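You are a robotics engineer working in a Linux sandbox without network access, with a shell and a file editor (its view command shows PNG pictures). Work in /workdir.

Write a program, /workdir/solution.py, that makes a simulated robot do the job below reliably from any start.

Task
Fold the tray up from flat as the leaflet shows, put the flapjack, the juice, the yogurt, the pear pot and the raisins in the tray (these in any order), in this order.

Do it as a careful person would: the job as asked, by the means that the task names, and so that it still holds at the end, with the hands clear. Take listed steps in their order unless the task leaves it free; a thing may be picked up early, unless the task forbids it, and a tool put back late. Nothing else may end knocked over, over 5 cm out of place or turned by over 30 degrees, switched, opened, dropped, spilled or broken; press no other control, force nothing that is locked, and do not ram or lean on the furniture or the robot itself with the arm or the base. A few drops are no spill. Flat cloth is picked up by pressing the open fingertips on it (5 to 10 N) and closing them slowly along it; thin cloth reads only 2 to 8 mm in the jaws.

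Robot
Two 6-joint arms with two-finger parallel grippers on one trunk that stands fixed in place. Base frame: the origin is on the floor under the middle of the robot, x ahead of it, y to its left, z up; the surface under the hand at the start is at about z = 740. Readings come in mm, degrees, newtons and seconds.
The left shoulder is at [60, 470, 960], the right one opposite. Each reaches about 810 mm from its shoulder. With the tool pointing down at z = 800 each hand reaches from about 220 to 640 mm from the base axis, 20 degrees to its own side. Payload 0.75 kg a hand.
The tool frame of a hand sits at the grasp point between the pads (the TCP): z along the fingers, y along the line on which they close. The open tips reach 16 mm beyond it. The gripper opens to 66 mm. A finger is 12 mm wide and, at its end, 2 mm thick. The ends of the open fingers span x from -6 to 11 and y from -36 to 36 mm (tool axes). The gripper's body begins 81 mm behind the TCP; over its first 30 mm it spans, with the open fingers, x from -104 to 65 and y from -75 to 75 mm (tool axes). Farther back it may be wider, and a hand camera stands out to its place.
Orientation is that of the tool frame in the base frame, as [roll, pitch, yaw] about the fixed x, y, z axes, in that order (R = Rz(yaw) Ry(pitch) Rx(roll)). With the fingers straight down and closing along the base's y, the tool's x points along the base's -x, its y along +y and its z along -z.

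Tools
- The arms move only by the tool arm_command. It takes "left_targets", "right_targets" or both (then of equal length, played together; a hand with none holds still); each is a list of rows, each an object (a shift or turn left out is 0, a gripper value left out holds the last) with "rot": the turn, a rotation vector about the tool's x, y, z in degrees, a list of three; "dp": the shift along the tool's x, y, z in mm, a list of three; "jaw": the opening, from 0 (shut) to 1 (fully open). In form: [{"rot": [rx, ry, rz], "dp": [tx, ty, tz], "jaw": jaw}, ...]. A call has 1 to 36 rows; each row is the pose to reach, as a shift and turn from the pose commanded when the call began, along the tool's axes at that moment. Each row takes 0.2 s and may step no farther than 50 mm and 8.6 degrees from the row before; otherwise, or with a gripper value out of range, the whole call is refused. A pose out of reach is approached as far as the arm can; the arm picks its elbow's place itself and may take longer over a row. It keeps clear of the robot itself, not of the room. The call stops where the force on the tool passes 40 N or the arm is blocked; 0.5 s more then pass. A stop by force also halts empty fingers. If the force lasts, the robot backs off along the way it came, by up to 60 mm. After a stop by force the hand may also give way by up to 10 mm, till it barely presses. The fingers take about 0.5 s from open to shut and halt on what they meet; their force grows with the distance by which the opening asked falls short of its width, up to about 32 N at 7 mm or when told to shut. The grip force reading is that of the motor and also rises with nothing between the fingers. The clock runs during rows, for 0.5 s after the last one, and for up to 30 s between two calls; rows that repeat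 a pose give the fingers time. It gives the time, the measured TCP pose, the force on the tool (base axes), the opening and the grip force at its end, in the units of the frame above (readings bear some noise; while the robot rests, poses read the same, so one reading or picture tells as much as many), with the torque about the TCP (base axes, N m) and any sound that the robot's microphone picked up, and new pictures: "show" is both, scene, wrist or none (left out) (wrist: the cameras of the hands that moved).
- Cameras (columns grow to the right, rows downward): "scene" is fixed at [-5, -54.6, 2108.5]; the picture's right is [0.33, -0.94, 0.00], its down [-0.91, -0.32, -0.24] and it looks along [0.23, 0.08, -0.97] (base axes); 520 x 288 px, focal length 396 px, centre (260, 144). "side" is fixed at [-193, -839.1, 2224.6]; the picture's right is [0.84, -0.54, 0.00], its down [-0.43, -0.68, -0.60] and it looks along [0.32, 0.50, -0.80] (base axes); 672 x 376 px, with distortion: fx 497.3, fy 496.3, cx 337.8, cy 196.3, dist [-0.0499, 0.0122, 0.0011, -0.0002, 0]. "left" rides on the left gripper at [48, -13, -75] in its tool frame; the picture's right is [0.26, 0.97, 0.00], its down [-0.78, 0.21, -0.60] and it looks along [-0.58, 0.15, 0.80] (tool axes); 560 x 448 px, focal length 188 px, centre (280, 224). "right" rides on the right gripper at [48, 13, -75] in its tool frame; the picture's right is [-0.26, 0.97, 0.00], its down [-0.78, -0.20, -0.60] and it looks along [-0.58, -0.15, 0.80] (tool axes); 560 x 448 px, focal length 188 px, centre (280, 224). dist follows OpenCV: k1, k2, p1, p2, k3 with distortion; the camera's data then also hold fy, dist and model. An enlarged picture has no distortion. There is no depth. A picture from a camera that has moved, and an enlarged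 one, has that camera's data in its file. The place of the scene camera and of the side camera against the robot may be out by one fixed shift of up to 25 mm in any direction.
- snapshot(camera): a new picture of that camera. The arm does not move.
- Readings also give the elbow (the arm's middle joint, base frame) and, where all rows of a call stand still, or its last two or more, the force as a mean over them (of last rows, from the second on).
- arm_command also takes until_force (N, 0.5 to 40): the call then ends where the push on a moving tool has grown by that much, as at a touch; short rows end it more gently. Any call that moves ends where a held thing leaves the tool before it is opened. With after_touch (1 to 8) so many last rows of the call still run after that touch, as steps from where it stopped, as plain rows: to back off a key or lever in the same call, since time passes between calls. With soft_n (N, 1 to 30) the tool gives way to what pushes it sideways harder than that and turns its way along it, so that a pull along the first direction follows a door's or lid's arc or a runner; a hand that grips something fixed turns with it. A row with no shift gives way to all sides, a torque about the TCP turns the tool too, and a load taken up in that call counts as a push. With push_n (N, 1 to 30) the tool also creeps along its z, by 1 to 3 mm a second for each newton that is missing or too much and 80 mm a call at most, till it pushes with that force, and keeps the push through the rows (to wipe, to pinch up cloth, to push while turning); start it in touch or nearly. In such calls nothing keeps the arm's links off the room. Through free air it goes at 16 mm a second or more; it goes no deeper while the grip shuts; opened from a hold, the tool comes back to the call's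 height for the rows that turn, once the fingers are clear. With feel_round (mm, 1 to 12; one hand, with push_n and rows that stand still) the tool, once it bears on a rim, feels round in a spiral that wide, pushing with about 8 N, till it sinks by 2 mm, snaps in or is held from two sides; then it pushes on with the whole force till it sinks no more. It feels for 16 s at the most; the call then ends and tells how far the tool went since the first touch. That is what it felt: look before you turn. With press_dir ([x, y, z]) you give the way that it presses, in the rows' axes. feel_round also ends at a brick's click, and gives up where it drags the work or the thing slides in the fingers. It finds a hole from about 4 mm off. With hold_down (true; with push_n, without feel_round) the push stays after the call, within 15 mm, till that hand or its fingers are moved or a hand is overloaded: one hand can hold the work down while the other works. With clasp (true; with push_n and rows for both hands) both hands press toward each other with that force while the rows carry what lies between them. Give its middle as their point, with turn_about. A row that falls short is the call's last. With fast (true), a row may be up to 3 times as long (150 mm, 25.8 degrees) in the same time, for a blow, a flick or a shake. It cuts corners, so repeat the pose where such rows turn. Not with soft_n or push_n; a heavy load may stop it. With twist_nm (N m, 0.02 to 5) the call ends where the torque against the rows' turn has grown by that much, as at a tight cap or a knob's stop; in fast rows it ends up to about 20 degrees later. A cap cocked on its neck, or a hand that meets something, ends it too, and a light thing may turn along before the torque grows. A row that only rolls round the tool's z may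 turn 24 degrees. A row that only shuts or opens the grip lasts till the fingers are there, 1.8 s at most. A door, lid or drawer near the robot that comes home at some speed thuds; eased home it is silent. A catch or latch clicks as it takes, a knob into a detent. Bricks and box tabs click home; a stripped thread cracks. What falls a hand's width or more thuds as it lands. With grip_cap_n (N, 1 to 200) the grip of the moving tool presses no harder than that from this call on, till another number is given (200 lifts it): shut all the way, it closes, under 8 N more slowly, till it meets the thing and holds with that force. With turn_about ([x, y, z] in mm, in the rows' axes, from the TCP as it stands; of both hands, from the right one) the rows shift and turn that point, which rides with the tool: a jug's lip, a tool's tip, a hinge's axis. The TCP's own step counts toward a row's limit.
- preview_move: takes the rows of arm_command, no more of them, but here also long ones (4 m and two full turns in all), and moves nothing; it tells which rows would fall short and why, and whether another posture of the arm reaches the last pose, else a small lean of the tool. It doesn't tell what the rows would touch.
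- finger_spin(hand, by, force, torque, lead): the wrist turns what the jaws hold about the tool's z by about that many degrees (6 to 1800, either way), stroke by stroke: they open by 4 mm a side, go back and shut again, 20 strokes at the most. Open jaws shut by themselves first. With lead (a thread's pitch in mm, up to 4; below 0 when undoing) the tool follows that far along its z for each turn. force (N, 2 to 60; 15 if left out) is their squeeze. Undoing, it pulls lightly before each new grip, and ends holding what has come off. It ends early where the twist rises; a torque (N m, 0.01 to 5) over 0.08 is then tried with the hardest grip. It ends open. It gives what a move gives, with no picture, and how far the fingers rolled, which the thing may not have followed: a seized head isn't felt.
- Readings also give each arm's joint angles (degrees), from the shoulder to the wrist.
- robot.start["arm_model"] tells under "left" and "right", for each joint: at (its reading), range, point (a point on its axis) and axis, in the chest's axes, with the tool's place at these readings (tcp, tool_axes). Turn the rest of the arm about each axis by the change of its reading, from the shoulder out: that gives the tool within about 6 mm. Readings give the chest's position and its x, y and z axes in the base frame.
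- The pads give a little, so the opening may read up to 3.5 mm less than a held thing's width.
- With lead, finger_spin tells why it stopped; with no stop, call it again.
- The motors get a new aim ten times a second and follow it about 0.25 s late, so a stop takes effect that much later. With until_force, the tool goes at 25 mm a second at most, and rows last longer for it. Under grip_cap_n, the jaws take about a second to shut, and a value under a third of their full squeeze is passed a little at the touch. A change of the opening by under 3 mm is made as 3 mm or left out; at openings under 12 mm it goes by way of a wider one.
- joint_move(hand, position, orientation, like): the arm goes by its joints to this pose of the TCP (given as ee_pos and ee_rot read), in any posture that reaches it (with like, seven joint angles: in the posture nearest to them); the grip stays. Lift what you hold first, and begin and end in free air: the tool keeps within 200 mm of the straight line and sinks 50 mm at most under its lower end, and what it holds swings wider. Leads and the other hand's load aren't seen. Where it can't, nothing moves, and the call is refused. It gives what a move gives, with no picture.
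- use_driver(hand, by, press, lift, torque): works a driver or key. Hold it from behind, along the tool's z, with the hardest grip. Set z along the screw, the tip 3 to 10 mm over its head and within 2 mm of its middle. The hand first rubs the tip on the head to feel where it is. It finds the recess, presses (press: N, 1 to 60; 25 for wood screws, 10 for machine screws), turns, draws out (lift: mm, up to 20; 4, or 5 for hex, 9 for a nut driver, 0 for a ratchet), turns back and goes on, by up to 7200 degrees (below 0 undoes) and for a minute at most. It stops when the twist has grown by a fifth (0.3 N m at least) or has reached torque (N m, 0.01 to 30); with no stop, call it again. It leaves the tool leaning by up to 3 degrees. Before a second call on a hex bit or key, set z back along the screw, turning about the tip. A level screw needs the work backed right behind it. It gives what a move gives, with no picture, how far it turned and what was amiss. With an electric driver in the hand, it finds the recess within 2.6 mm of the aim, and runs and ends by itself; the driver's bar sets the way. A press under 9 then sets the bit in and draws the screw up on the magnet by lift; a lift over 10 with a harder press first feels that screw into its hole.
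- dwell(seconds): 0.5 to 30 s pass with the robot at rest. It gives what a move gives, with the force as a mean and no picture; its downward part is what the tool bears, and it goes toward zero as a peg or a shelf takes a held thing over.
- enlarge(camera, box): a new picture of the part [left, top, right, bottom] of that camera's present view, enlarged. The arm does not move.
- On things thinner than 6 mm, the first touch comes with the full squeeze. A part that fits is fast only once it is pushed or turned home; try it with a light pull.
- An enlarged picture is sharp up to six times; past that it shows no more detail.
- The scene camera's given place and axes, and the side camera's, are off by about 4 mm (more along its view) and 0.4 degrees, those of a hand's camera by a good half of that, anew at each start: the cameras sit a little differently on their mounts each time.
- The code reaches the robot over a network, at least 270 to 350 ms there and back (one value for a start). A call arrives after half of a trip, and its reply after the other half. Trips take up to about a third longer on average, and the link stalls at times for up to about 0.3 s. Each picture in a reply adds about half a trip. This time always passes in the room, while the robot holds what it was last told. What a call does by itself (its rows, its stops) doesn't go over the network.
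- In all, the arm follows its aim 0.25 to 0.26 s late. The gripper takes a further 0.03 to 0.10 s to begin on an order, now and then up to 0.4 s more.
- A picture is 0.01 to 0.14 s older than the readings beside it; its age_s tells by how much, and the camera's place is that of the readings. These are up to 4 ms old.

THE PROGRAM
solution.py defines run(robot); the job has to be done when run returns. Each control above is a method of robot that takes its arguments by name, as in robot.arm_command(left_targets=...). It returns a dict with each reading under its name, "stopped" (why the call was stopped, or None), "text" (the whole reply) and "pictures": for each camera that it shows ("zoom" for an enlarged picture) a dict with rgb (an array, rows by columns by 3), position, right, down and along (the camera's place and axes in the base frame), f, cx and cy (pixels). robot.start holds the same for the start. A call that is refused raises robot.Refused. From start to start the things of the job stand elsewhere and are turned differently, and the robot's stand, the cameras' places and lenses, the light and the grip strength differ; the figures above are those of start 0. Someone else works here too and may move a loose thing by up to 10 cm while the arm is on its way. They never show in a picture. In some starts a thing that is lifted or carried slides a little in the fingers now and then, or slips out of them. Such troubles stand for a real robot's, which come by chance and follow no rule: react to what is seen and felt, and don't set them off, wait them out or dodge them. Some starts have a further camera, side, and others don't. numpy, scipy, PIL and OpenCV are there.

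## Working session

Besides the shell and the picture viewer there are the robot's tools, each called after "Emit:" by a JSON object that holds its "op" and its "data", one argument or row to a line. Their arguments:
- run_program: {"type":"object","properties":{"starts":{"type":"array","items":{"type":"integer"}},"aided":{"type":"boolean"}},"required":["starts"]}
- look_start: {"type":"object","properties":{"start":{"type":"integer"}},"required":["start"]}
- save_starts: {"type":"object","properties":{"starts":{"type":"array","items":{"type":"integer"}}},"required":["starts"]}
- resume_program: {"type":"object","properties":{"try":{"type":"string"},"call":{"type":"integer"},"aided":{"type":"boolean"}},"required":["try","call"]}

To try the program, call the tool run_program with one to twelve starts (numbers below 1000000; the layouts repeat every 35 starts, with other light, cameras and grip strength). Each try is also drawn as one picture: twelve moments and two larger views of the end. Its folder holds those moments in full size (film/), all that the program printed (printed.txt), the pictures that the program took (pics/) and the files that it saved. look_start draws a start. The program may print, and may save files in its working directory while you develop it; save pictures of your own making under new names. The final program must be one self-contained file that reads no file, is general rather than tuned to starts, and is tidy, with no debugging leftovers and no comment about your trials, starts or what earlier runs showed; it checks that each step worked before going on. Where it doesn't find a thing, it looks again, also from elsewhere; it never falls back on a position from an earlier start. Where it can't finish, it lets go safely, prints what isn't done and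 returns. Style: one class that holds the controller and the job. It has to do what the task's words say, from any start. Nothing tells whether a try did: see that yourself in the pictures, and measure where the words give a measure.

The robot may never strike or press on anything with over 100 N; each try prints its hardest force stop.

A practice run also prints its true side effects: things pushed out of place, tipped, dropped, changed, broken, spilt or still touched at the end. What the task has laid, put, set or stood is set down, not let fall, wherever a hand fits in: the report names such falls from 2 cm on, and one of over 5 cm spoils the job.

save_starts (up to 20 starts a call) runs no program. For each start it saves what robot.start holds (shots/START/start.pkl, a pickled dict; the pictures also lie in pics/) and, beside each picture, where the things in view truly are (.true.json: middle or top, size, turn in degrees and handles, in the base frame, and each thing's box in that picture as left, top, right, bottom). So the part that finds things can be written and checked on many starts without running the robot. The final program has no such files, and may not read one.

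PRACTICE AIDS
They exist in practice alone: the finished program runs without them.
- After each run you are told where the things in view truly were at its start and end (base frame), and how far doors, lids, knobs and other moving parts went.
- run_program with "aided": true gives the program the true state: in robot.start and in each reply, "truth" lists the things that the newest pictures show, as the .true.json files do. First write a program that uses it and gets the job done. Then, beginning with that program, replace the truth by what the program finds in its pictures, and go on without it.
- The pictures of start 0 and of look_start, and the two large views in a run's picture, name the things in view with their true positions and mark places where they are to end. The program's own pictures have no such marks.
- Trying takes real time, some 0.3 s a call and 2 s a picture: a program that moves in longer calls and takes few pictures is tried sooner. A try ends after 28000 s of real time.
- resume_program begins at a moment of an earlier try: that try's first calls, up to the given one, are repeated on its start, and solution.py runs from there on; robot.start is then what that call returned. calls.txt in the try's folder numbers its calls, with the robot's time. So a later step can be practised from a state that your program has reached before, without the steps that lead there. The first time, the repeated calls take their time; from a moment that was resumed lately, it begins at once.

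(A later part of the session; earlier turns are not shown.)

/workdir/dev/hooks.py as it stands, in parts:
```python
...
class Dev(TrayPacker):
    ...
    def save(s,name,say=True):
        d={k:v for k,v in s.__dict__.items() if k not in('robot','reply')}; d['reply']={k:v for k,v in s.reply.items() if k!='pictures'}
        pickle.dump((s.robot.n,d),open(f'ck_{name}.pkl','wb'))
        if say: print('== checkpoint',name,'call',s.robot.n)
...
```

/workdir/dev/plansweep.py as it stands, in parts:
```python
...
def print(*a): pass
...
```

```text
truly, at the start (base frame, mm): tray middle [442.0, -29.0, 741.0], turned -75.0 degrees; flapjack middle [656.0, -207.0, 751.0], turned 21.0 degrees; tray inside top [446.0, -28.0, 743.0], turned -75.0 degrees; juice middle [299.0, 339.0, 792.0], turned -116.0 degrees; yogurt middle [344.0, -278.0, 783.0], turned 60.0 degrees; pear pot middle [607.0, -385.0, 764.0], turned 50.0 degrees; raisins middle [501.0, 314.0, 776.0], turned -119.0 degrees; tray right front ear middle [381.0, -195.0, 741.0], turned to 0.0 degrees (shut 90.0, open 0.0); tray left front ear middle [307.0, 84.0, 741.0], turned to 0.0 degrees (shut 90.0, open 0.0); tray left wall top middle [399.0, 135.0, 741.0], turned to 0.0 degrees (shut 90.0, open 0.0); tray left outer wall middle [406.0, 106.0, 741.0], turned to 0.0 degrees (shut 90.0, open 0.0); tray left inner wall middle [391.0, 164.0, 741.0], turned to 0.0 degrees (shut 90.0, open 0.0); tray right outer wall middle [478.0, -164.0, 741.0], turned to 0.0 degrees (shut 90.0, open 0.0); tray right wall top middle [486.0, -193.0, 741.0], turned to 0.0 degrees (shut 90.0, open 0.0); tray right inner wall middle [493.0, -222.0, 741.0], turned to 0.0 degrees (shut 90.0, open 0.0); tray front wall middle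 [342.0, -55.0, 741.0], turned to 0.0 degrees (shut 90.0, open 0.0)
truly, at the end (base frame, mm): tray middle [392.0, -42.0, 741.0], turned -89.0 degrees; flapjack middle [390.0, -41.0, 754.0], turned 1.0 degrees; tray inside top [396.0, -42.0, 743.0], turned -89.0 degrees; juice middle [361.0, 14.0, 795.0], turned -89.0 degrees; yogurt middle [365.0, -97.0, 786.0], turned 60.0 degrees; pear pot middle [421.0, -101.0, 767.0], turned 5.0 degrees; raisins middle [423.0, 14.0, 779.0], turned -89.0 degrees; tray right wall top middle [394.0, -152.0, 794.0], turned to 91.5 degrees (shut 90.0, open 0.0); tray right front ear middle [351.0, -152.0, 767.0], turned to 89.6 degrees (shut 90.0, open 0.0); tray right outer wall middle [394.0, -155.0, 768.0], turned to 89.5 degrees (shut 90.0, open 0.0); tray right inner wall middle [394.0, -148.0, 768.0], turned to 87.7 degrees (shut 90.0, open 0.0); tray right back ear middle [436.0, -151.0, 767.0], turned to 89.6 degrees (shut 90.0, open 0.0); tray left wall top middle [391.0, 68.0, 794.0], turned to 90.2 degrees (shut 90.0, open 0.0); tray left outer wall middle [391.0, 72.0, 768.0], turned to 89.5 degrees (shut 90.0, open 0.0); tray left front ear middle [349.0, 68.0, 767.0], turned to 89.6 degrees (shut 90.0, open 0.0); tray left inner wall middle [391.0, 65.0, 768.0], turned to 89.1 degrees (shut 90.0, open 0.0)
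truly, parts that move: tray right front ear turns from 90 (shut) to 0 (open) degrees: 0 at the start, -46.3 to 141.5 on the way, 89.6 at the end; tray left front ear turns from 90 (shut) to 0 (open) degrees: 0 at the start, -24 to 139.3 on the way, 89.6 at the end; tray left wall top turns from 90 (shut) to 0 (open) degrees: 0 at the start, 0 to 98 on the way, 90.2 at the end; tray left outer wall turns from 90 (shut) to 0 (open) degrees: 0 at the start, 0 to 90.5 on the way, 89.5 at the end; tray left inner wall turns from 90 (shut) to 0 (open) degrees: 0 at the start, 0 to 110.1 on the way, 89.1 at the end; tray right outer wall turns from 90 (shut) to 0 (open) degrees: 0 at the start, 0 to 90.4 on the way, 89.5 at the end; tray right wall top turns from 90 (shut) to 0 (open) degrees: 0 at the start, 0 to 99.4 on the way, 91.5 at the end; tray right inner wall turns from 90 (shut) to 0 (open) degrees: 0 at the start, 0 to 109 on the way, 87.7 at the end

start 161: the program ran to its end; ended at 1120 s after 517 calls; force stops 0; side effects: none; picture: runs/088_start161/film.png
truly, at the start (base frame, mm): tray middle [495.0, 23.0, 741.0], turned -75.0 degrees; flapjack middle [654.0, -282.0, 751.0], turned -169.0 degrees; tray inside top [499.0, 24.0, 743.0], turned -75.0 degrees; juice middle [393.0, 293.0, 792.0], turned -29.0 degrees; yogurt middle [574.0, -377.0, 783.0], turned 99.0 degrees; pear pot middle [435.0, -371.0, 764.0], turned 51.0 degrees; raisins middle [492.0, 333.0, 776.0], turned 133.0 degrees; tray left front ear middle [360.0, 136.0, 741.0], turned to 0.0 degrees (shut 90.0, open 0.0); tray left wall top middle [451.0, 187.0, 741.0], turned to 0.0 degrees (shut 90.0, open 0.0); tray left inner wall middle [444.0, 215.0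, 741.0], turned to 0.0 degrees (shut 90.0, open 0.0); tray left outer wall middle [459.0, 158.0, 741.0], turned to 0.0 degrees (shut 90.0, open 0.0); tray left back ear middle [556.0, 188.0, 741.0], turned to 0.0 degrees (shut 90.0, open 0.0); tray front wall middle [395.0, -4.0, 741.0], turned to 0.0 degrees (shut 90.0, open 0.0); tray right front ear middle [434.0, -143.0, 741.0], turned to 0.0 degrees (shut 90.0, open 0.0); tray back wall middle [595.0, 49.0, 741.0], turned to 0.0 degrees (shut 90.0, open 0.0); tray right outer wall middle [531.0, -113.0, 741.0], turned to 0.0 degrees (shut 90.0, open 0.0)
truly, at the end (base frame, mm): tray middle [390.0, -36.0, 741.0], turned -89.0 degrees; flapjack middle [393.0, -39.0, 754.0], turned -179.0 degrees; tray inside top [394.0, -36.0, 743.0], turned -89.0 degrees; juice middle [359.0, 19.0, 795.0], turned 1.0 degrees; yogurt middle [364.0, -93.0, 786.0], turned 100.0 degrees; pear pot middle [416.0, -89.0, 767.0], turned 1.0 degrees; raisins middle [423.0, 20.0, 779.0], turned 91.0 degrees; tray right wall top middle [392.0, -146.0, 795.0], turned to 87.6 degrees (shut 90.0, open 0.0); tray right outer wall middle [392.0, -150.0, 768.0], turned to 89.5 degrees (shut 90.0, open 0.0); tray right front ear middle [350.0, -147.0, 767.0], turned to 89.6 degrees (shut 90.0, open 0.0); tray right inner wall middle [392.0, -143.0, 769.0], turned to 91.6 degrees (shut 90.0, open 0.0); tray right back ear middle [434.0, -146.0, 767.0], turned to 89.6 degrees (shut 90.0, open 0.0); tray left wall top middle [388.0, 74.0, 794.0], turned to 90.9 degrees (shut 90.0, open 0.0); tray left outer wall middle [388.0, 77.0, 768.0], turned to 89.5 degrees (shut 90.0, open 0.0); tray left front ear middle [346.0, 73.0, 767.0], turned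 to 89.6 degrees (shut 90.0, open 0.0); tray left inner wall middle [388.0, 70.0, 768.0], turned to 88.4 degrees (shut 90.0, open 0.0)
truly, parts that move: tray left front ear turns from 90 (shut) to 0 (open) degrees: 0 at the start, -18 to 139.1 on the way, 89.6 at the end; tray left wall top turns from 90 (shut) to 0 (open) degrees: 0 at the start, 0 to 98.4 on the way, 90.9 at the end; tray left inner wall turns from 90 (shut) to 0 (open) degrees: 0 at the start, 0 to 110 on the way, 88.4 at the end; tray left outer wall turns from 90 (shut) to 0 (open) degrees: 0 at the start, 0 to 90.8 on the way, 89.5 at the end; tray left back ear turns from 90 (shut) to 0 (open) degrees: 0 at the start, -27.9 to 136.2 on the way, 89.6 at the end; tray front wall turns from 90 (shut) to 0 (open) degrees: 0 at the start, 0 to 148.7 on the way, 89.4 at the end; tray right front ear turns from 90 (shut) to 0 (open) degrees: 0 at the start, -37 to 138.1 on the way, 89.6 at the end; tray back wall turns from 90 (shut) to 0 (open) degrees: 0 at the start, 0 to 146.6 on the way, 89.4 at the end

start 162: the program ran to its end; ended at 1057 s after 475 calls; force stops 0; side effects: none; picture: runs/088_start162/film.png
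truly, at the start (base frame, mm): tray middle [353.0, -89.0, 741.0], turned -91.0 degrees; flapjack middle [492.0, -375.0, 751.0], turned -85.0 degrees; tray inside top [357.0, -89.0, 743.0], turned -91.0 degrees; juice middle [315.0, 308.0, 792.0], turned 17.0 degrees; yogurt middle [609.0, -227.0, 783.0], turned -33.0 degrees; pear pot middle [291.0, -379.0, 764.0], turned 122.0 degrees; raisins middle [599.0, -131.0, 776.0], turned 11.0 degrees; tray left outer wall middle [354.0, 51.0, 741.0], turned to 0.0 degrees (shut 90.0, open 0.0); tray left wall top middle [354.0, 81.0, 741.0], turned to 0.0 degrees (shut 90.0, open 0.0); tray left inner wall middle [354.0, 110.0, 741.0], turned to 0.0 degrees (shut 90.0, open 0.0); tray left front ear middle [252.0, 56.0, 741.0], turned to 0.0 degrees (shut 90.0, open 0.0); tray left back ear middle [456.0, 54.0, 741.0], turned to 0.0 degrees (shut 90.0, open 0.0); tray front wall middle [249.0, -88.0, 741.0], turned to 0.0 degrees (shut 90.0, open 0.0); tray back wall middle [456.0, -90.0, 741.0], turned to 0.0 degrees (shut 90.0, open 0.0); tray right inner wall middle [351.0, -288.0, 741.0], turned to 0.0 degrees (shut 90.0, open 0.0); tray right wall top middle [351.0, -259.0, 741.0], turned to 0.0 degrees (shut 90.0, open 0.0)
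truly, at the end (base frame, mm): tray middle [397.0, -26.0, 741.0], turned -94.0 degrees; flapjack middle [398.0, -28.0, 754.0], turned -3.0 degrees; tray inside top [401.0, -27.0, 743.0], turned -94.0 degrees; juice middle [436.0, 28.0, 795.0], turned -4.0 degrees; yogurt middle [372.0, 33.0, 786.0], turned -17.0 degrees; pear pot middle [435.0, -79.0, 767.0], turned 92.0 degrees; raisins middle [364.0, -78.0, 779.0], turned -4.0 degrees; tray right wall top middle [391.0, -136.0, 794.0], turned to 91.2 degrees (shut 90.0, open 0.0); tray right outer wall middle [390.0, -140.0, 768.0], turned to 89.5 degrees (shut 90.0, open 0.0); tray right front ear middle [348.0, -134.0, 767.0], turned to 89.6 degrees (shut 90.0, open 0.0); tray right inner wall middle [391.0, -132.0, 768.0], turned to 88.0 degrees (shut 90.0, open 0.0); tray right back ear middle [433.0, -139.0, 767.0], turned to 89.6 degrees (shut 90.0, open 0.0); tray left wall top middle [404.0, 84.0, 794.0], turned to 91.2 degrees (shut 90.0, open 0.0); tray left front ear middle [362.0, 86.0, 767.0], turned to 89.6 degrees (shut 90.0, open 0.0); disposables pack middle [714.0, 499.0, 810.0], turned -91.0 degrees; tray left outer wall middle [405.0, 87.0, 768.0], turned to 89.5 degrees (shut 90.0, open 0.0)
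truly, parts that move: tray left outer wall turns from 90 (shut) to 0 (open) degrees: 0 at the start, 0 to 90.6 on the way, 89.5 at the end; tray left wall top turns from 90 (shut) to 0 (open) degrees: 0 at the start, 0 to 99.5 on the way, 91.2 at the end; tray left inner wall turns from 90 (shut) to 0 (open) degrees: 0 at the start, 0 to 109.8 on the way, 88 at the end; tray left front ear turns from 90 (shut) to 0 (open) degrees: 0 at the start, -28.4 to 137.9 on the way, 89.6 at the end; tray left back ear turns from 90 (shut) to 0 (open) degrees: 0 at the start, -28 to 135.8 on the way, 89.6 at the end; tray front wall turns from 90 (shut) to 0 (open) degrees: 0 at the start, 0 to 153.3 on the way, 89.4 at the end; tray back wall turns from 90 (shut) to 0 (open) degrees: 0 at the start, 0 to 146.8 on the way, 89.4 at the end; tray right inner wall turns from 90 (shut) to 0 (open) degrees: 0 at the start, 0 to 108.6 on the way, 88 at the end

start 164: the program ran to its end; ended at 1122 s after 513 calls; force stops 0; side effects: none; picture: runs/088_start164/film.png
truly, at the start (base frame, mm): tray middle [436.0, -202.0, 741.0], turned -90.0 degrees; flapjack middle [611.0, -512.0, 751.0], turned -115.0 degrees; tray inside top [440.0, -201.0, 743.0], turned -90.0 degrees; juice middle [348.0, 199.0, 792.0], turned -65.0 degrees; yogurt middle [592.0, -320.0, 783.0], turned -169.0 degrees; pear pot middle [277.0, -439.0, 764.0], turned 44.0 degrees; raisins middle [339.0, 90.0, 776.0], turned -152.0 degrees; tray left front ear middle [333.0, -58.0, 741.0], turned to 0.0 degrees (shut 90.0, open 0.0); tray left wall top middle [435.0, -32.0, 741.0], turned to 0.0 degrees (shut 90.0, open 0.0); tray left inner wall middle [434.0, -2.0, 741.0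], turned to 0.0 degrees (shut 90.0, open 0.0); tray left outer wall middle [435.0, -62.0, 741.0], turned to 0.0 degrees (shut 90.0, open 0.0); tray front wall middle [332.0, -202.0, 741.0], turned to 0.0 degrees (shut 90.0, open 0.0); tray right inner wall middle [437.0, -401.0, 741.0], turned to 0.0 degrees (shut 90.0, open 0.0); tray right wall top middle [437.0, -371.0, 741.0], turned to 0.0 degrees (shut 90.0, open 0.0); tray right front ear middle [335.0, -346.0, 741.0], turned to 0.0 degrees (shut 90.0, open 0.0); tray right outer wall middle [436.0, -342.0, 741.0], turned to 0.0 degrees (shut 90.0, open 0.0)
truly, at the end (base frame, mm): tray middle [395.0, -39.0, 741.0], turned -92.0 degrees; flapjack middle [392.0, -38.0, 754.0], turned 177.0 degrees; tray inside top [399.0, -39.0, 743.0], turned -92.0 degrees; juice middle [368.0, 16.0, 795.0], turned -92.0 degrees; yogurt middle [359.0, -93.0, 786.0], turned -170.0 degrees; pear pot middle [419.0, -96.0, 767.0], turned 0.0 degrees; raisins middle [425.0, 14.0, 779.0], turned 179.0 degrees; tray right wall top middle [392.0, -149.0, 795.0], turned to 88.6 degrees (shut 90.0, open 0.0); tray right outer wall middle [392.0, -152.0, 768.0], turned to 89.5 degrees (shut 90.0, open 0.0); tray right front ear middle [350.0, -148.0, 767.0], turned to 89.6 degrees (shut 90.0, open 0.0); tray right inner wall middle [392.0, -145.0, 768.0], turned to 90.6 degrees (shut 90.0, open 0.0); tray right back ear middle [435.0, -150.0, 767.0], turned to 89.6 degrees (shut 90.0, open 0.0); tray left wall top middle [398.0, 71.0, 794.0], turned to 89.5 degrees (shut 90.0, open 0.0); tray left front ear middle [356.0, 72.0, 767.0], turned to 89.6 degrees (shut 90.0, open 0.0); tray left outer wall middle [398.0, 75.0, 768.0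], turned to 89.5 degrees (shut 90.0, open 0.0); tray left inner wall middle [398.0, 68.0, 768.0], turned to 89.8 degrees (shut 90.0, open 0.0)
truly, parts that move: tray left front ear turns from 90 (shut) to 0 (open) degrees: 0 at the start, -16.6 to 137 on the way, 89.6 at the end; tray left wall top turns from 90 (shut) to 0 (open) degrees: 0 at the start, 0 to 99 on the way, 89.5 at the end; tray left inner wall turns from 90 (shut) to 0 (open) degrees: 0 at the start, 0 to 109.3 on the way, 89.8 at the end; tray left outer wall turns from 90 (shut) to 0 (open) degrees: 0 at the start, 0 to 90.8 on the way, 89.5 at the end; tray front wall turns from 90 (shut) to 0 (open) degrees: 0 at the start, 0 to 148.2 on the way, 89.4 at the end; tray right inner wall turns from 90 (shut) to 0 (open) degrees: 0 at the start, 0 to 108.9 on the way, 90.6 at the end; tray right wall top turns from 90 (shut) to 0 (open) degrees: 0 at the start, 0 to 99.4 on the way, 88.6 at the end; tray right front ear turns from 90 (shut) to 0 (open) degrees: 0 at the start, -34.6 to 137.1 on the way, 89.6 at the end

start 165: the program ran to its end; ended at 1154 s after 506 calls; force stops 0; side effects: none; picture: runs/088_start165/film.png
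truly, at the start (base frame, mm): tray middle [432.0, -184.0, 741.0], turned -74.0 degrees; flapjack middle [586.0, -434.0, 751.0], turned -108.0 degrees; tray inside top [436.0, -183.0, 743.0], turned -74.0 degrees; juice middle [438.0, 199.0, 792.0], turned -11.0 degrees; yogurt middle [535.0, -538.0, 783.0], turned 129.0 degrees; pear pot middle [388.0, -462.0, 764.0], turned -121.0 degrees; raisins middle [361.0, 227.0, 776.0], turned 111.0 degrees; tray left front ear middle [295.0, -73.0, 741.0], turned to 0.0 degrees (shut 90.0, open 0.0); tray left inner wall middle [378.0, 8.0, 741.0], turned to 0.0 degrees (shut 90.0, open 0.0); tray left wall top middle [386.0, -21.0, 741.0], turned to 0.0 degrees (shut 90.0, open 0.0); tray left outer wall middle [394.0, -49.0, 741.0], turned to 0.0 degrees (shut 90.0, open 0.0); tray right front ear middle [373.0, -351.0, 741.0], turned to 0.0 degrees (shut 90.0, open 0.0); tray left back ear middle [491.0, -18.0, 741.0], turned to 0.0 degrees (shut 90.0, open 0.0); tray right outer wall middle [470.0, -319.0, 741.0], turned to 0.0 degrees (shut 90.0, open 0.0); tray front wall middle [333.0, -212.0, 741.0], turned to 0.0 degrees (shut 90.0, open 0.0); tray right wall top middle [478.0, -348.0, 741.0], turned to 0.0 degrees (shut 90.0, open 0.0)
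truly, at the end (base frame, mm): tray middle [403.0, -34.0, 741.0], turned -89.0 degrees; flapjack middle [404.0, -35.0, 754.0], turned -179.0 degrees; tray inside top [407.0, -34.0, 743.0], turned -89.0 degrees; juice middle [375.0, 21.0, 795.0], turned 1.0 degrees; yogurt middle [375.0, -90.0, 786.0], turned 129.0 degrees; pear pot middle [430.0, -90.0, 767.0], turned -166.0 degrees; raisins middle [434.0, 20.0, 779.0], turned 91.0 degrees; tray right wall top middle [404.0, -144.0, 794.0], turned to 90.1 degrees (shut 90.0, open 0.0); tray right front ear middle [362.0, -144.0, 767.0], turned to 89.6 degrees (shut 90.0, open 0.0); tray right outer wall middle [404.0, -147.0, 768.0], turned to 89.5 degrees (shut 90.0, open 0.0); tray right inner wall middle [404.0, -140.0, 768.0], turned to 89.1 degrees (shut 90.0, open 0.0); tray right back ear middle [446.0, -144.0, 767.0], turned to 89.6 degrees (shut 90.0, open 0.0); tray left wall top middle [402.0, 76.0, 794.0], turned to 91.7 degrees (shut 90.0, open 0.0); tray left outer wall middle [402.0, 80.0, 768.0], turned to 89.5 degrees (shut 90.0, open 0.0); tray left front ear middle [359.0, 76.0, 767.0], turned to 89.6 degrees (shut 90.0, open 0.0); tray left inner wall middle [402.0, 72.0, 768.0], turned to 87.5 degrees (shut 90.0, open 0.0)
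truly, parts that move: tray left front ear turns from 90 (shut) to 0 (open) degrees: 0 at the start, -27.8 to 138.9 on the way, 89.6 at the end; tray left inner wall turns from 90 (shut) to 0 (open) degrees: 0 at the start, 0 to 109.6 on the way, 87.5 at the end; tray left wall top turns from 90 (shut) to 0 (open) degrees: 0 at the start, 0 to 98.1 on the way, 91.7 at the end; tray left outer wall turns from 90 (shut) to 0 (open) degrees: 0 at the start, 0 to 90.5 on the way, 89.5 at the end; tray right front ear turns from 90 (shut) to 0 (open) degrees: 0 at the start, -52.7 to 141.3 on the way, 89.6 at the end; tray left back ear turns from 90 (shut) to 0 (open) degrees: 0 at the start, -27.9 to 138 on the way, 89.6 at the end; tray right outer wall turns from 90 (shut) to 0 (open) degrees: 0 at the start, 0 to 90.5 on the way, 89.5 at the end; tray front wall turns from 90 (shut) to 0 (open) degrees: 0 at the start, 0 to 152.9 on the way, 89.4 at the end

start 170: the program ran to its end; ended at 1208 s after 567 calls; force stops 0; side effects: none; picture: runs/088_start170/film.png
truly, at the start (base frame, mm): tray middle [378.0, -102.0, 741.0], turned -129.0 degrees; flapjack middle [543.0, -347.0, 751.0], turned -123.0 degrees; tray inside top [381.0, -105.0, 743.0], turned -129.0 degrees; juice middle [311.0, 243.0, 792.0], turned 73.0 degrees; yogurt middle [369.0, -400.0, 783.0], turned 2.0 degrees; pear pot middle [284.0, -362.0, 764.0], turned 47.0 degrees; raisins middle [397.0, 166.0, 776.0], turned -141.0 degrees; tray right back ear middle [365.0, -278.0, 741.0], turned to 0.0 degrees (shut 90.0, open 0.0); tray right inner wall middle [252.0, -256.0, 741.0], turned to 0.0 degrees (shut 90.0, open 0.0); tray right wall top middle [271.0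, -234.0, 741.0], turned to 0.0 degrees (shut 90.0, open 0.0); tray right outer wall middle [289.0, -210.0, 741.0], turned to 0.0 degrees (shut 90.0, open 0.0); tray back wall middle [458.0, -168.0, 741.0], turned to 0.0 degrees (shut 90.0, open 0.0); tray front wall middle [299.0, -37.0, 741.0], turned to 0.0 degrees (shut 90.0, open 0.0); tray left front ear middle [391.0, 74.0, 741.0], turned to 0.0 degrees (shut 90.0, open 0.0); tray left outer wall middle [467.0, 6.0, 741.0], turned to 0.0 degrees (shut 90.0, open 0.0); tray right front ear middle [208.0, -149.0, 741.0], turned to 0.0 degrees (shut 90.0, open 0.0)
truly, at the end (base frame, mm): tray middle [397.0, -38.0, 741.0], turned -93.0 degrees; flapjack middle [396.0, -38.0, 754.0], turned 176.0 degrees; tray inside top [401.0, -39.0, 743.0], turned -93.0 degrees; juice middle [365.0, 23.0, 795.0], turned 87.0 degrees; yogurt middle [364.0, -92.0, 786.0], turned 2.0 degrees; pear pot middle [421.0, -96.0, 767.0], turned -13.0 degrees; raisins middle [429.0, 14.0, 779.0], turned 177.0 degrees; tray right wall top middle [390.0, -148.0, 794.0], turned to 89.9 degrees (shut 90.0, open 0.0); tray right outer wall middle [390.0, -152.0, 768.0], turned to 89.5 degrees (shut 90.0, open 0.0); tray right front ear middle [348.0, -146.0, 767.0], turned to 89.6 degrees (shut 90.0, open 0.0); tray right inner wall middle [391.0, -145.0, 768.0], turned to 89.4 degrees (shut 90.0, open 0.0); tray right back ear middle [433.0, -151.0, 767.0], turned to 89.6 degrees (shut 90.0, open 0.0); tray left wall top middle [403.0, 72.0, 794.0], turned to 90.3 degrees (shut 90.0, open 0.0); tray left front ear middle [361.0, 74.0, 767.0], turned to 89.6 degrees (shut 90.0, open 0.0); tray left outer wall middle [404.0, 75.0, 768.0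], turned to 89.5 degrees (shut 90.0, open 0.0); tray left inner wall middle [403.0, 68.0, 768.0], turned to 89.0 degrees (shut 90.0, open 0.0)
truly, parts that move: tray right back ear turns from 90 (shut) to 0 (open) degrees: 0 at the start, -37.9 to 137.7 on the way, 89.6 at the end; tray right inner wall turns from 90 (shut) to 0 (open) degrees: 0 at the start, 0 to 109.4 on the way, 89.4 at the end; tray right wall top turns from 90 (shut) to 0 (open) degrees: 0 at the start, 0 to 99.1 on the way, 89.9 at the end; tray right outer wall turns from 90 (shut) to 0 (open) degrees: 0 at the start, 0 to 90.4 on the way, 89.5 at the end; tray back wall turns from 90 (shut) to 0 (open) degrees: 0 at the start, 0 to 146.8 on the way, 89.4 at the end; tray front wall turns from 90 (shut) to 0 (open) degrees: 0 at the start, 0 to 151.7 on the way, 89.4 at the end; tray left front ear turns from 90 (shut) to 0 (open) degrees: 0 at the start, -24.7 to 140 on the way, 89.6 at the end; tray left outer wall turns from 90 (shut) to 0 (open) degrees: 0 at the start, 0 to 90.7 on the way, 89.5 at the end
```

```bash
cd /workdir && cmp solution.py dev/final_088.py && for d in runs/088_*; do echo "$d printed: $(wc -c < $d/printed.txt) bytes: $(head -c 200 $d/printed.txt)"; done; head -3 runs/088_start158/calls.txt | cut -c1-250; grep -H -i "stopp\|left the tool\|thud\|slip\|refus" runs/088_*/calls.txt | cut -c1-260; for d in runs/088_*; do echo -n "$(grep -c -i click $d/calls.txt) "; done; ls runs/088_start158 runs/088_start158/film
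```

```text
runs/088_start152 printed: 0 bytes: 
runs/088_start154 printed: 0 bytes: 
runs/088_start156 printed: 0 bytes: 
runs/088_start157 printed: 0 bytes: 
runs/088_start158 printed: 0 bytes: 
runs/088_start159 printed: 0 bytes: 
runs/088_start160 printed: 0 bytes: 
runs/088_start161 printed: 0 bytes: 
runs/088_start162 printed: 0 bytes: 
runs/088_start164 printed: 0 bytes: 
runs/088_start165 printed: 0 bytes: 
runs/088_start170 printed: 0 bytes: 
1 1.2 s joint_move
2 4.2 s joint_move
3 4.4 s snapshot
0 0 0 0 0 0 0 0 0 0 0 0 runs/088_start158:
calls.txt
film
film.png
pics
printed.txt
solution.py

runs/088_start158/film:
00_0s.png
01_34s.png
02_91s.png
03_131s.png
04_187s.png
05_293s.png
06_407s.png
07_645s.png
08_757s.png
09_889s.png
10_1097s.png
11_1227s.png
```

View /workdir/runs/088_start158/film.png

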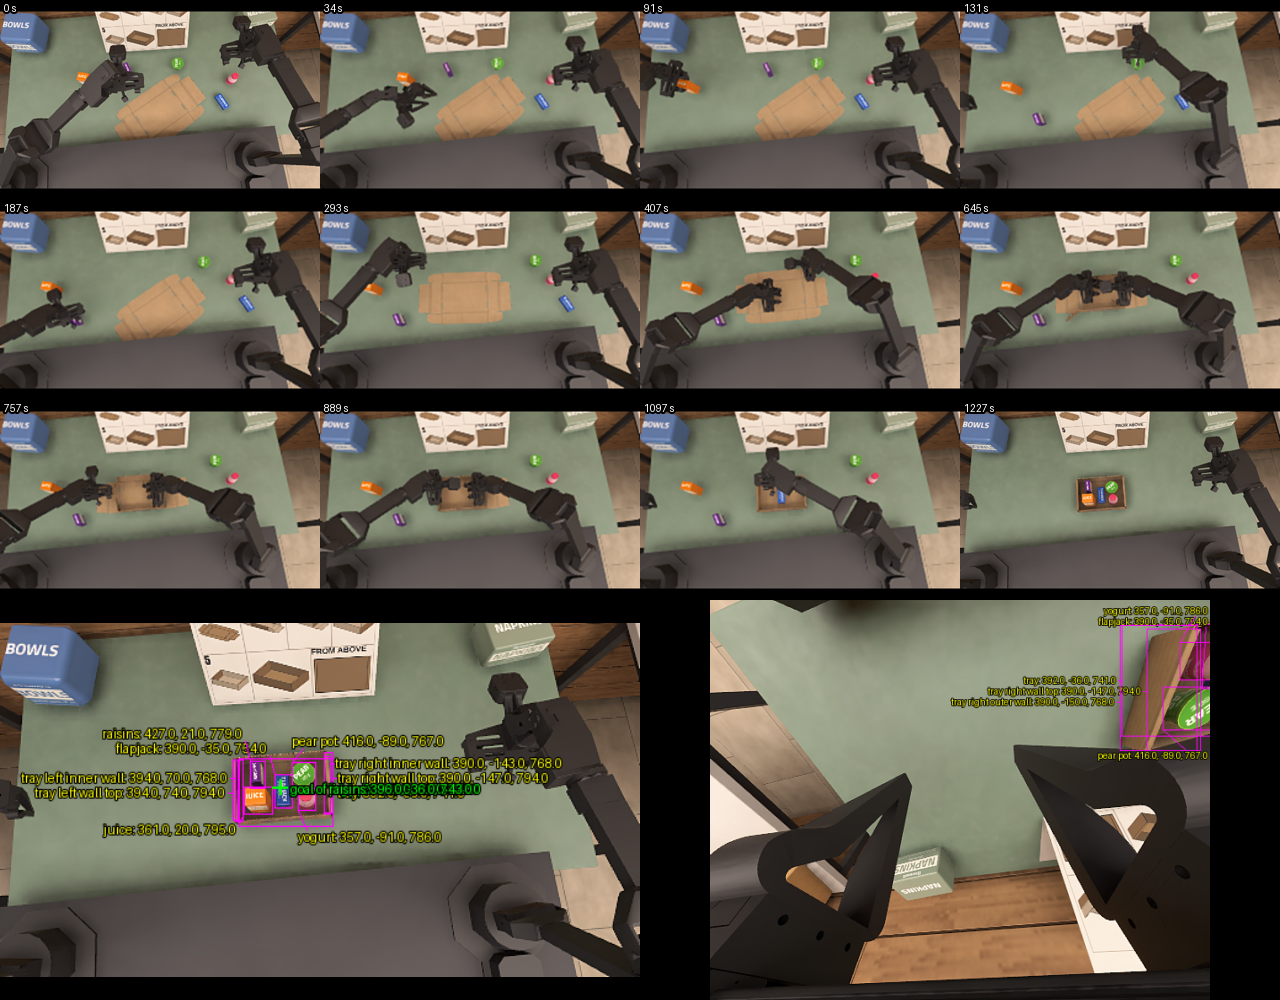

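```bash
cd /workdir && python3 - <<'E'
import glob
from PIL import Image, ImageDraw
ds=sorted(glob.glob('runs/088_*'))
W,H=400,300
M=Image.new('RGB',(4*W,3*H))
for i,d in enumerate(ds):
    fs=sorted(glob.glob(d+'/pics/*right*.png'))
    f=fs[-1] if fs else sorted(glob.glob(d+'/film/*'))[-1]
    im=Image.open(f).convert('RGB'); w,h=im.size
    print(d,f,im.size,len(fs))
    f=sorted(glob.glob(d+'/film/*'))[-1]
    im=Image.open(f).convert('RGB'); w,h=im.size
    im=im.crop((int(w*.28),int(h*.22),int(w*.62),int(h*.68))).resize((W,H),Image.LANCZOS)
    ImageDraw.Draw(im).text((5,5),d[-3:],fill='yellow')
    M.paste(im,((i%4)*W,(i//4)*H))
M.save('/tmp/ends_088.png')
E
```

```text
runs/088_start152 runs/088_start152/pics/571_right.png (560, 448) 84
runs/088_start154 runs/088_start154/pics/579_right.png (560, 448) 79
runs/088_start156 runs/088_start156/pics/596_right.png (560, 448) 84
runs/088_start157 runs/088_start157/pics/575_right.png (560, 448) 77
runs/088_start158 runs/088_start158/pics/661_right.png (560, 448) 80
runs/088_start159 runs/088_start159/pics/578_right.png (560, 448) 77
runs/088_start160 runs/088_start160/pics/578_right.png (560, 448) 80
runs/088_start161 runs/088_start161/pics/573_right.png (560, 448) 81
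runs/088_start162 runs/088_start162/pics/528_right.png (560, 448) 80
runs/088_start164 runs/088_start164/pics/566_right.png (560, 448) 80
runs/088_start165 runs/088_start165/pics/562_right.png (560, 448) 78
runs/088_start170 runs/088_start170/pics/624_right.png (560, 448) 81
```

View /tmp/ends_088.png

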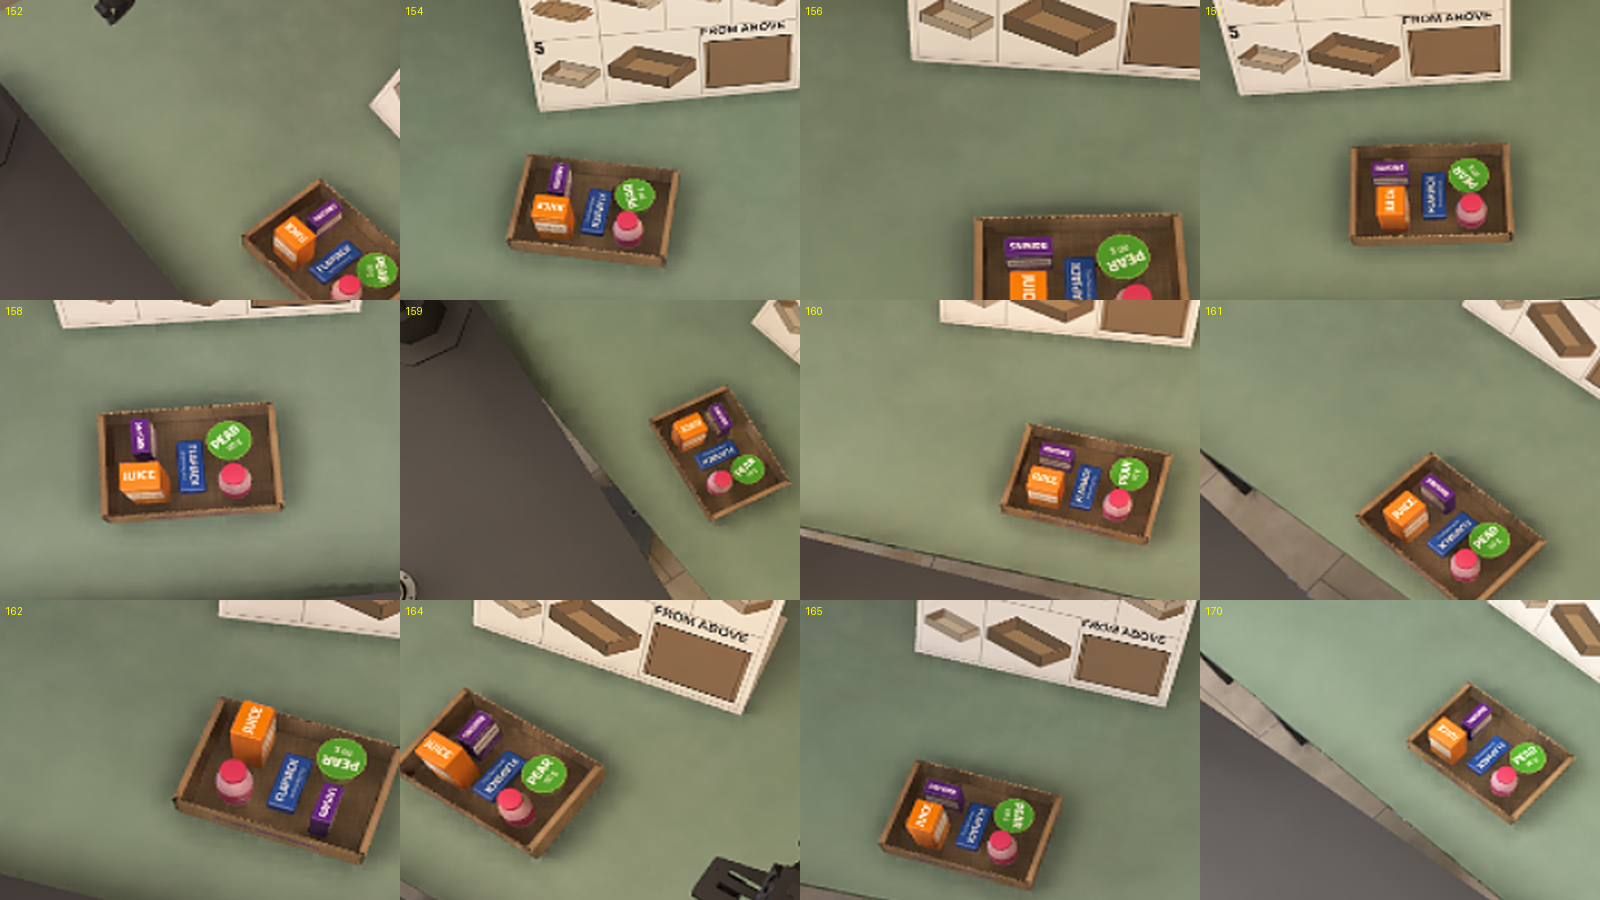

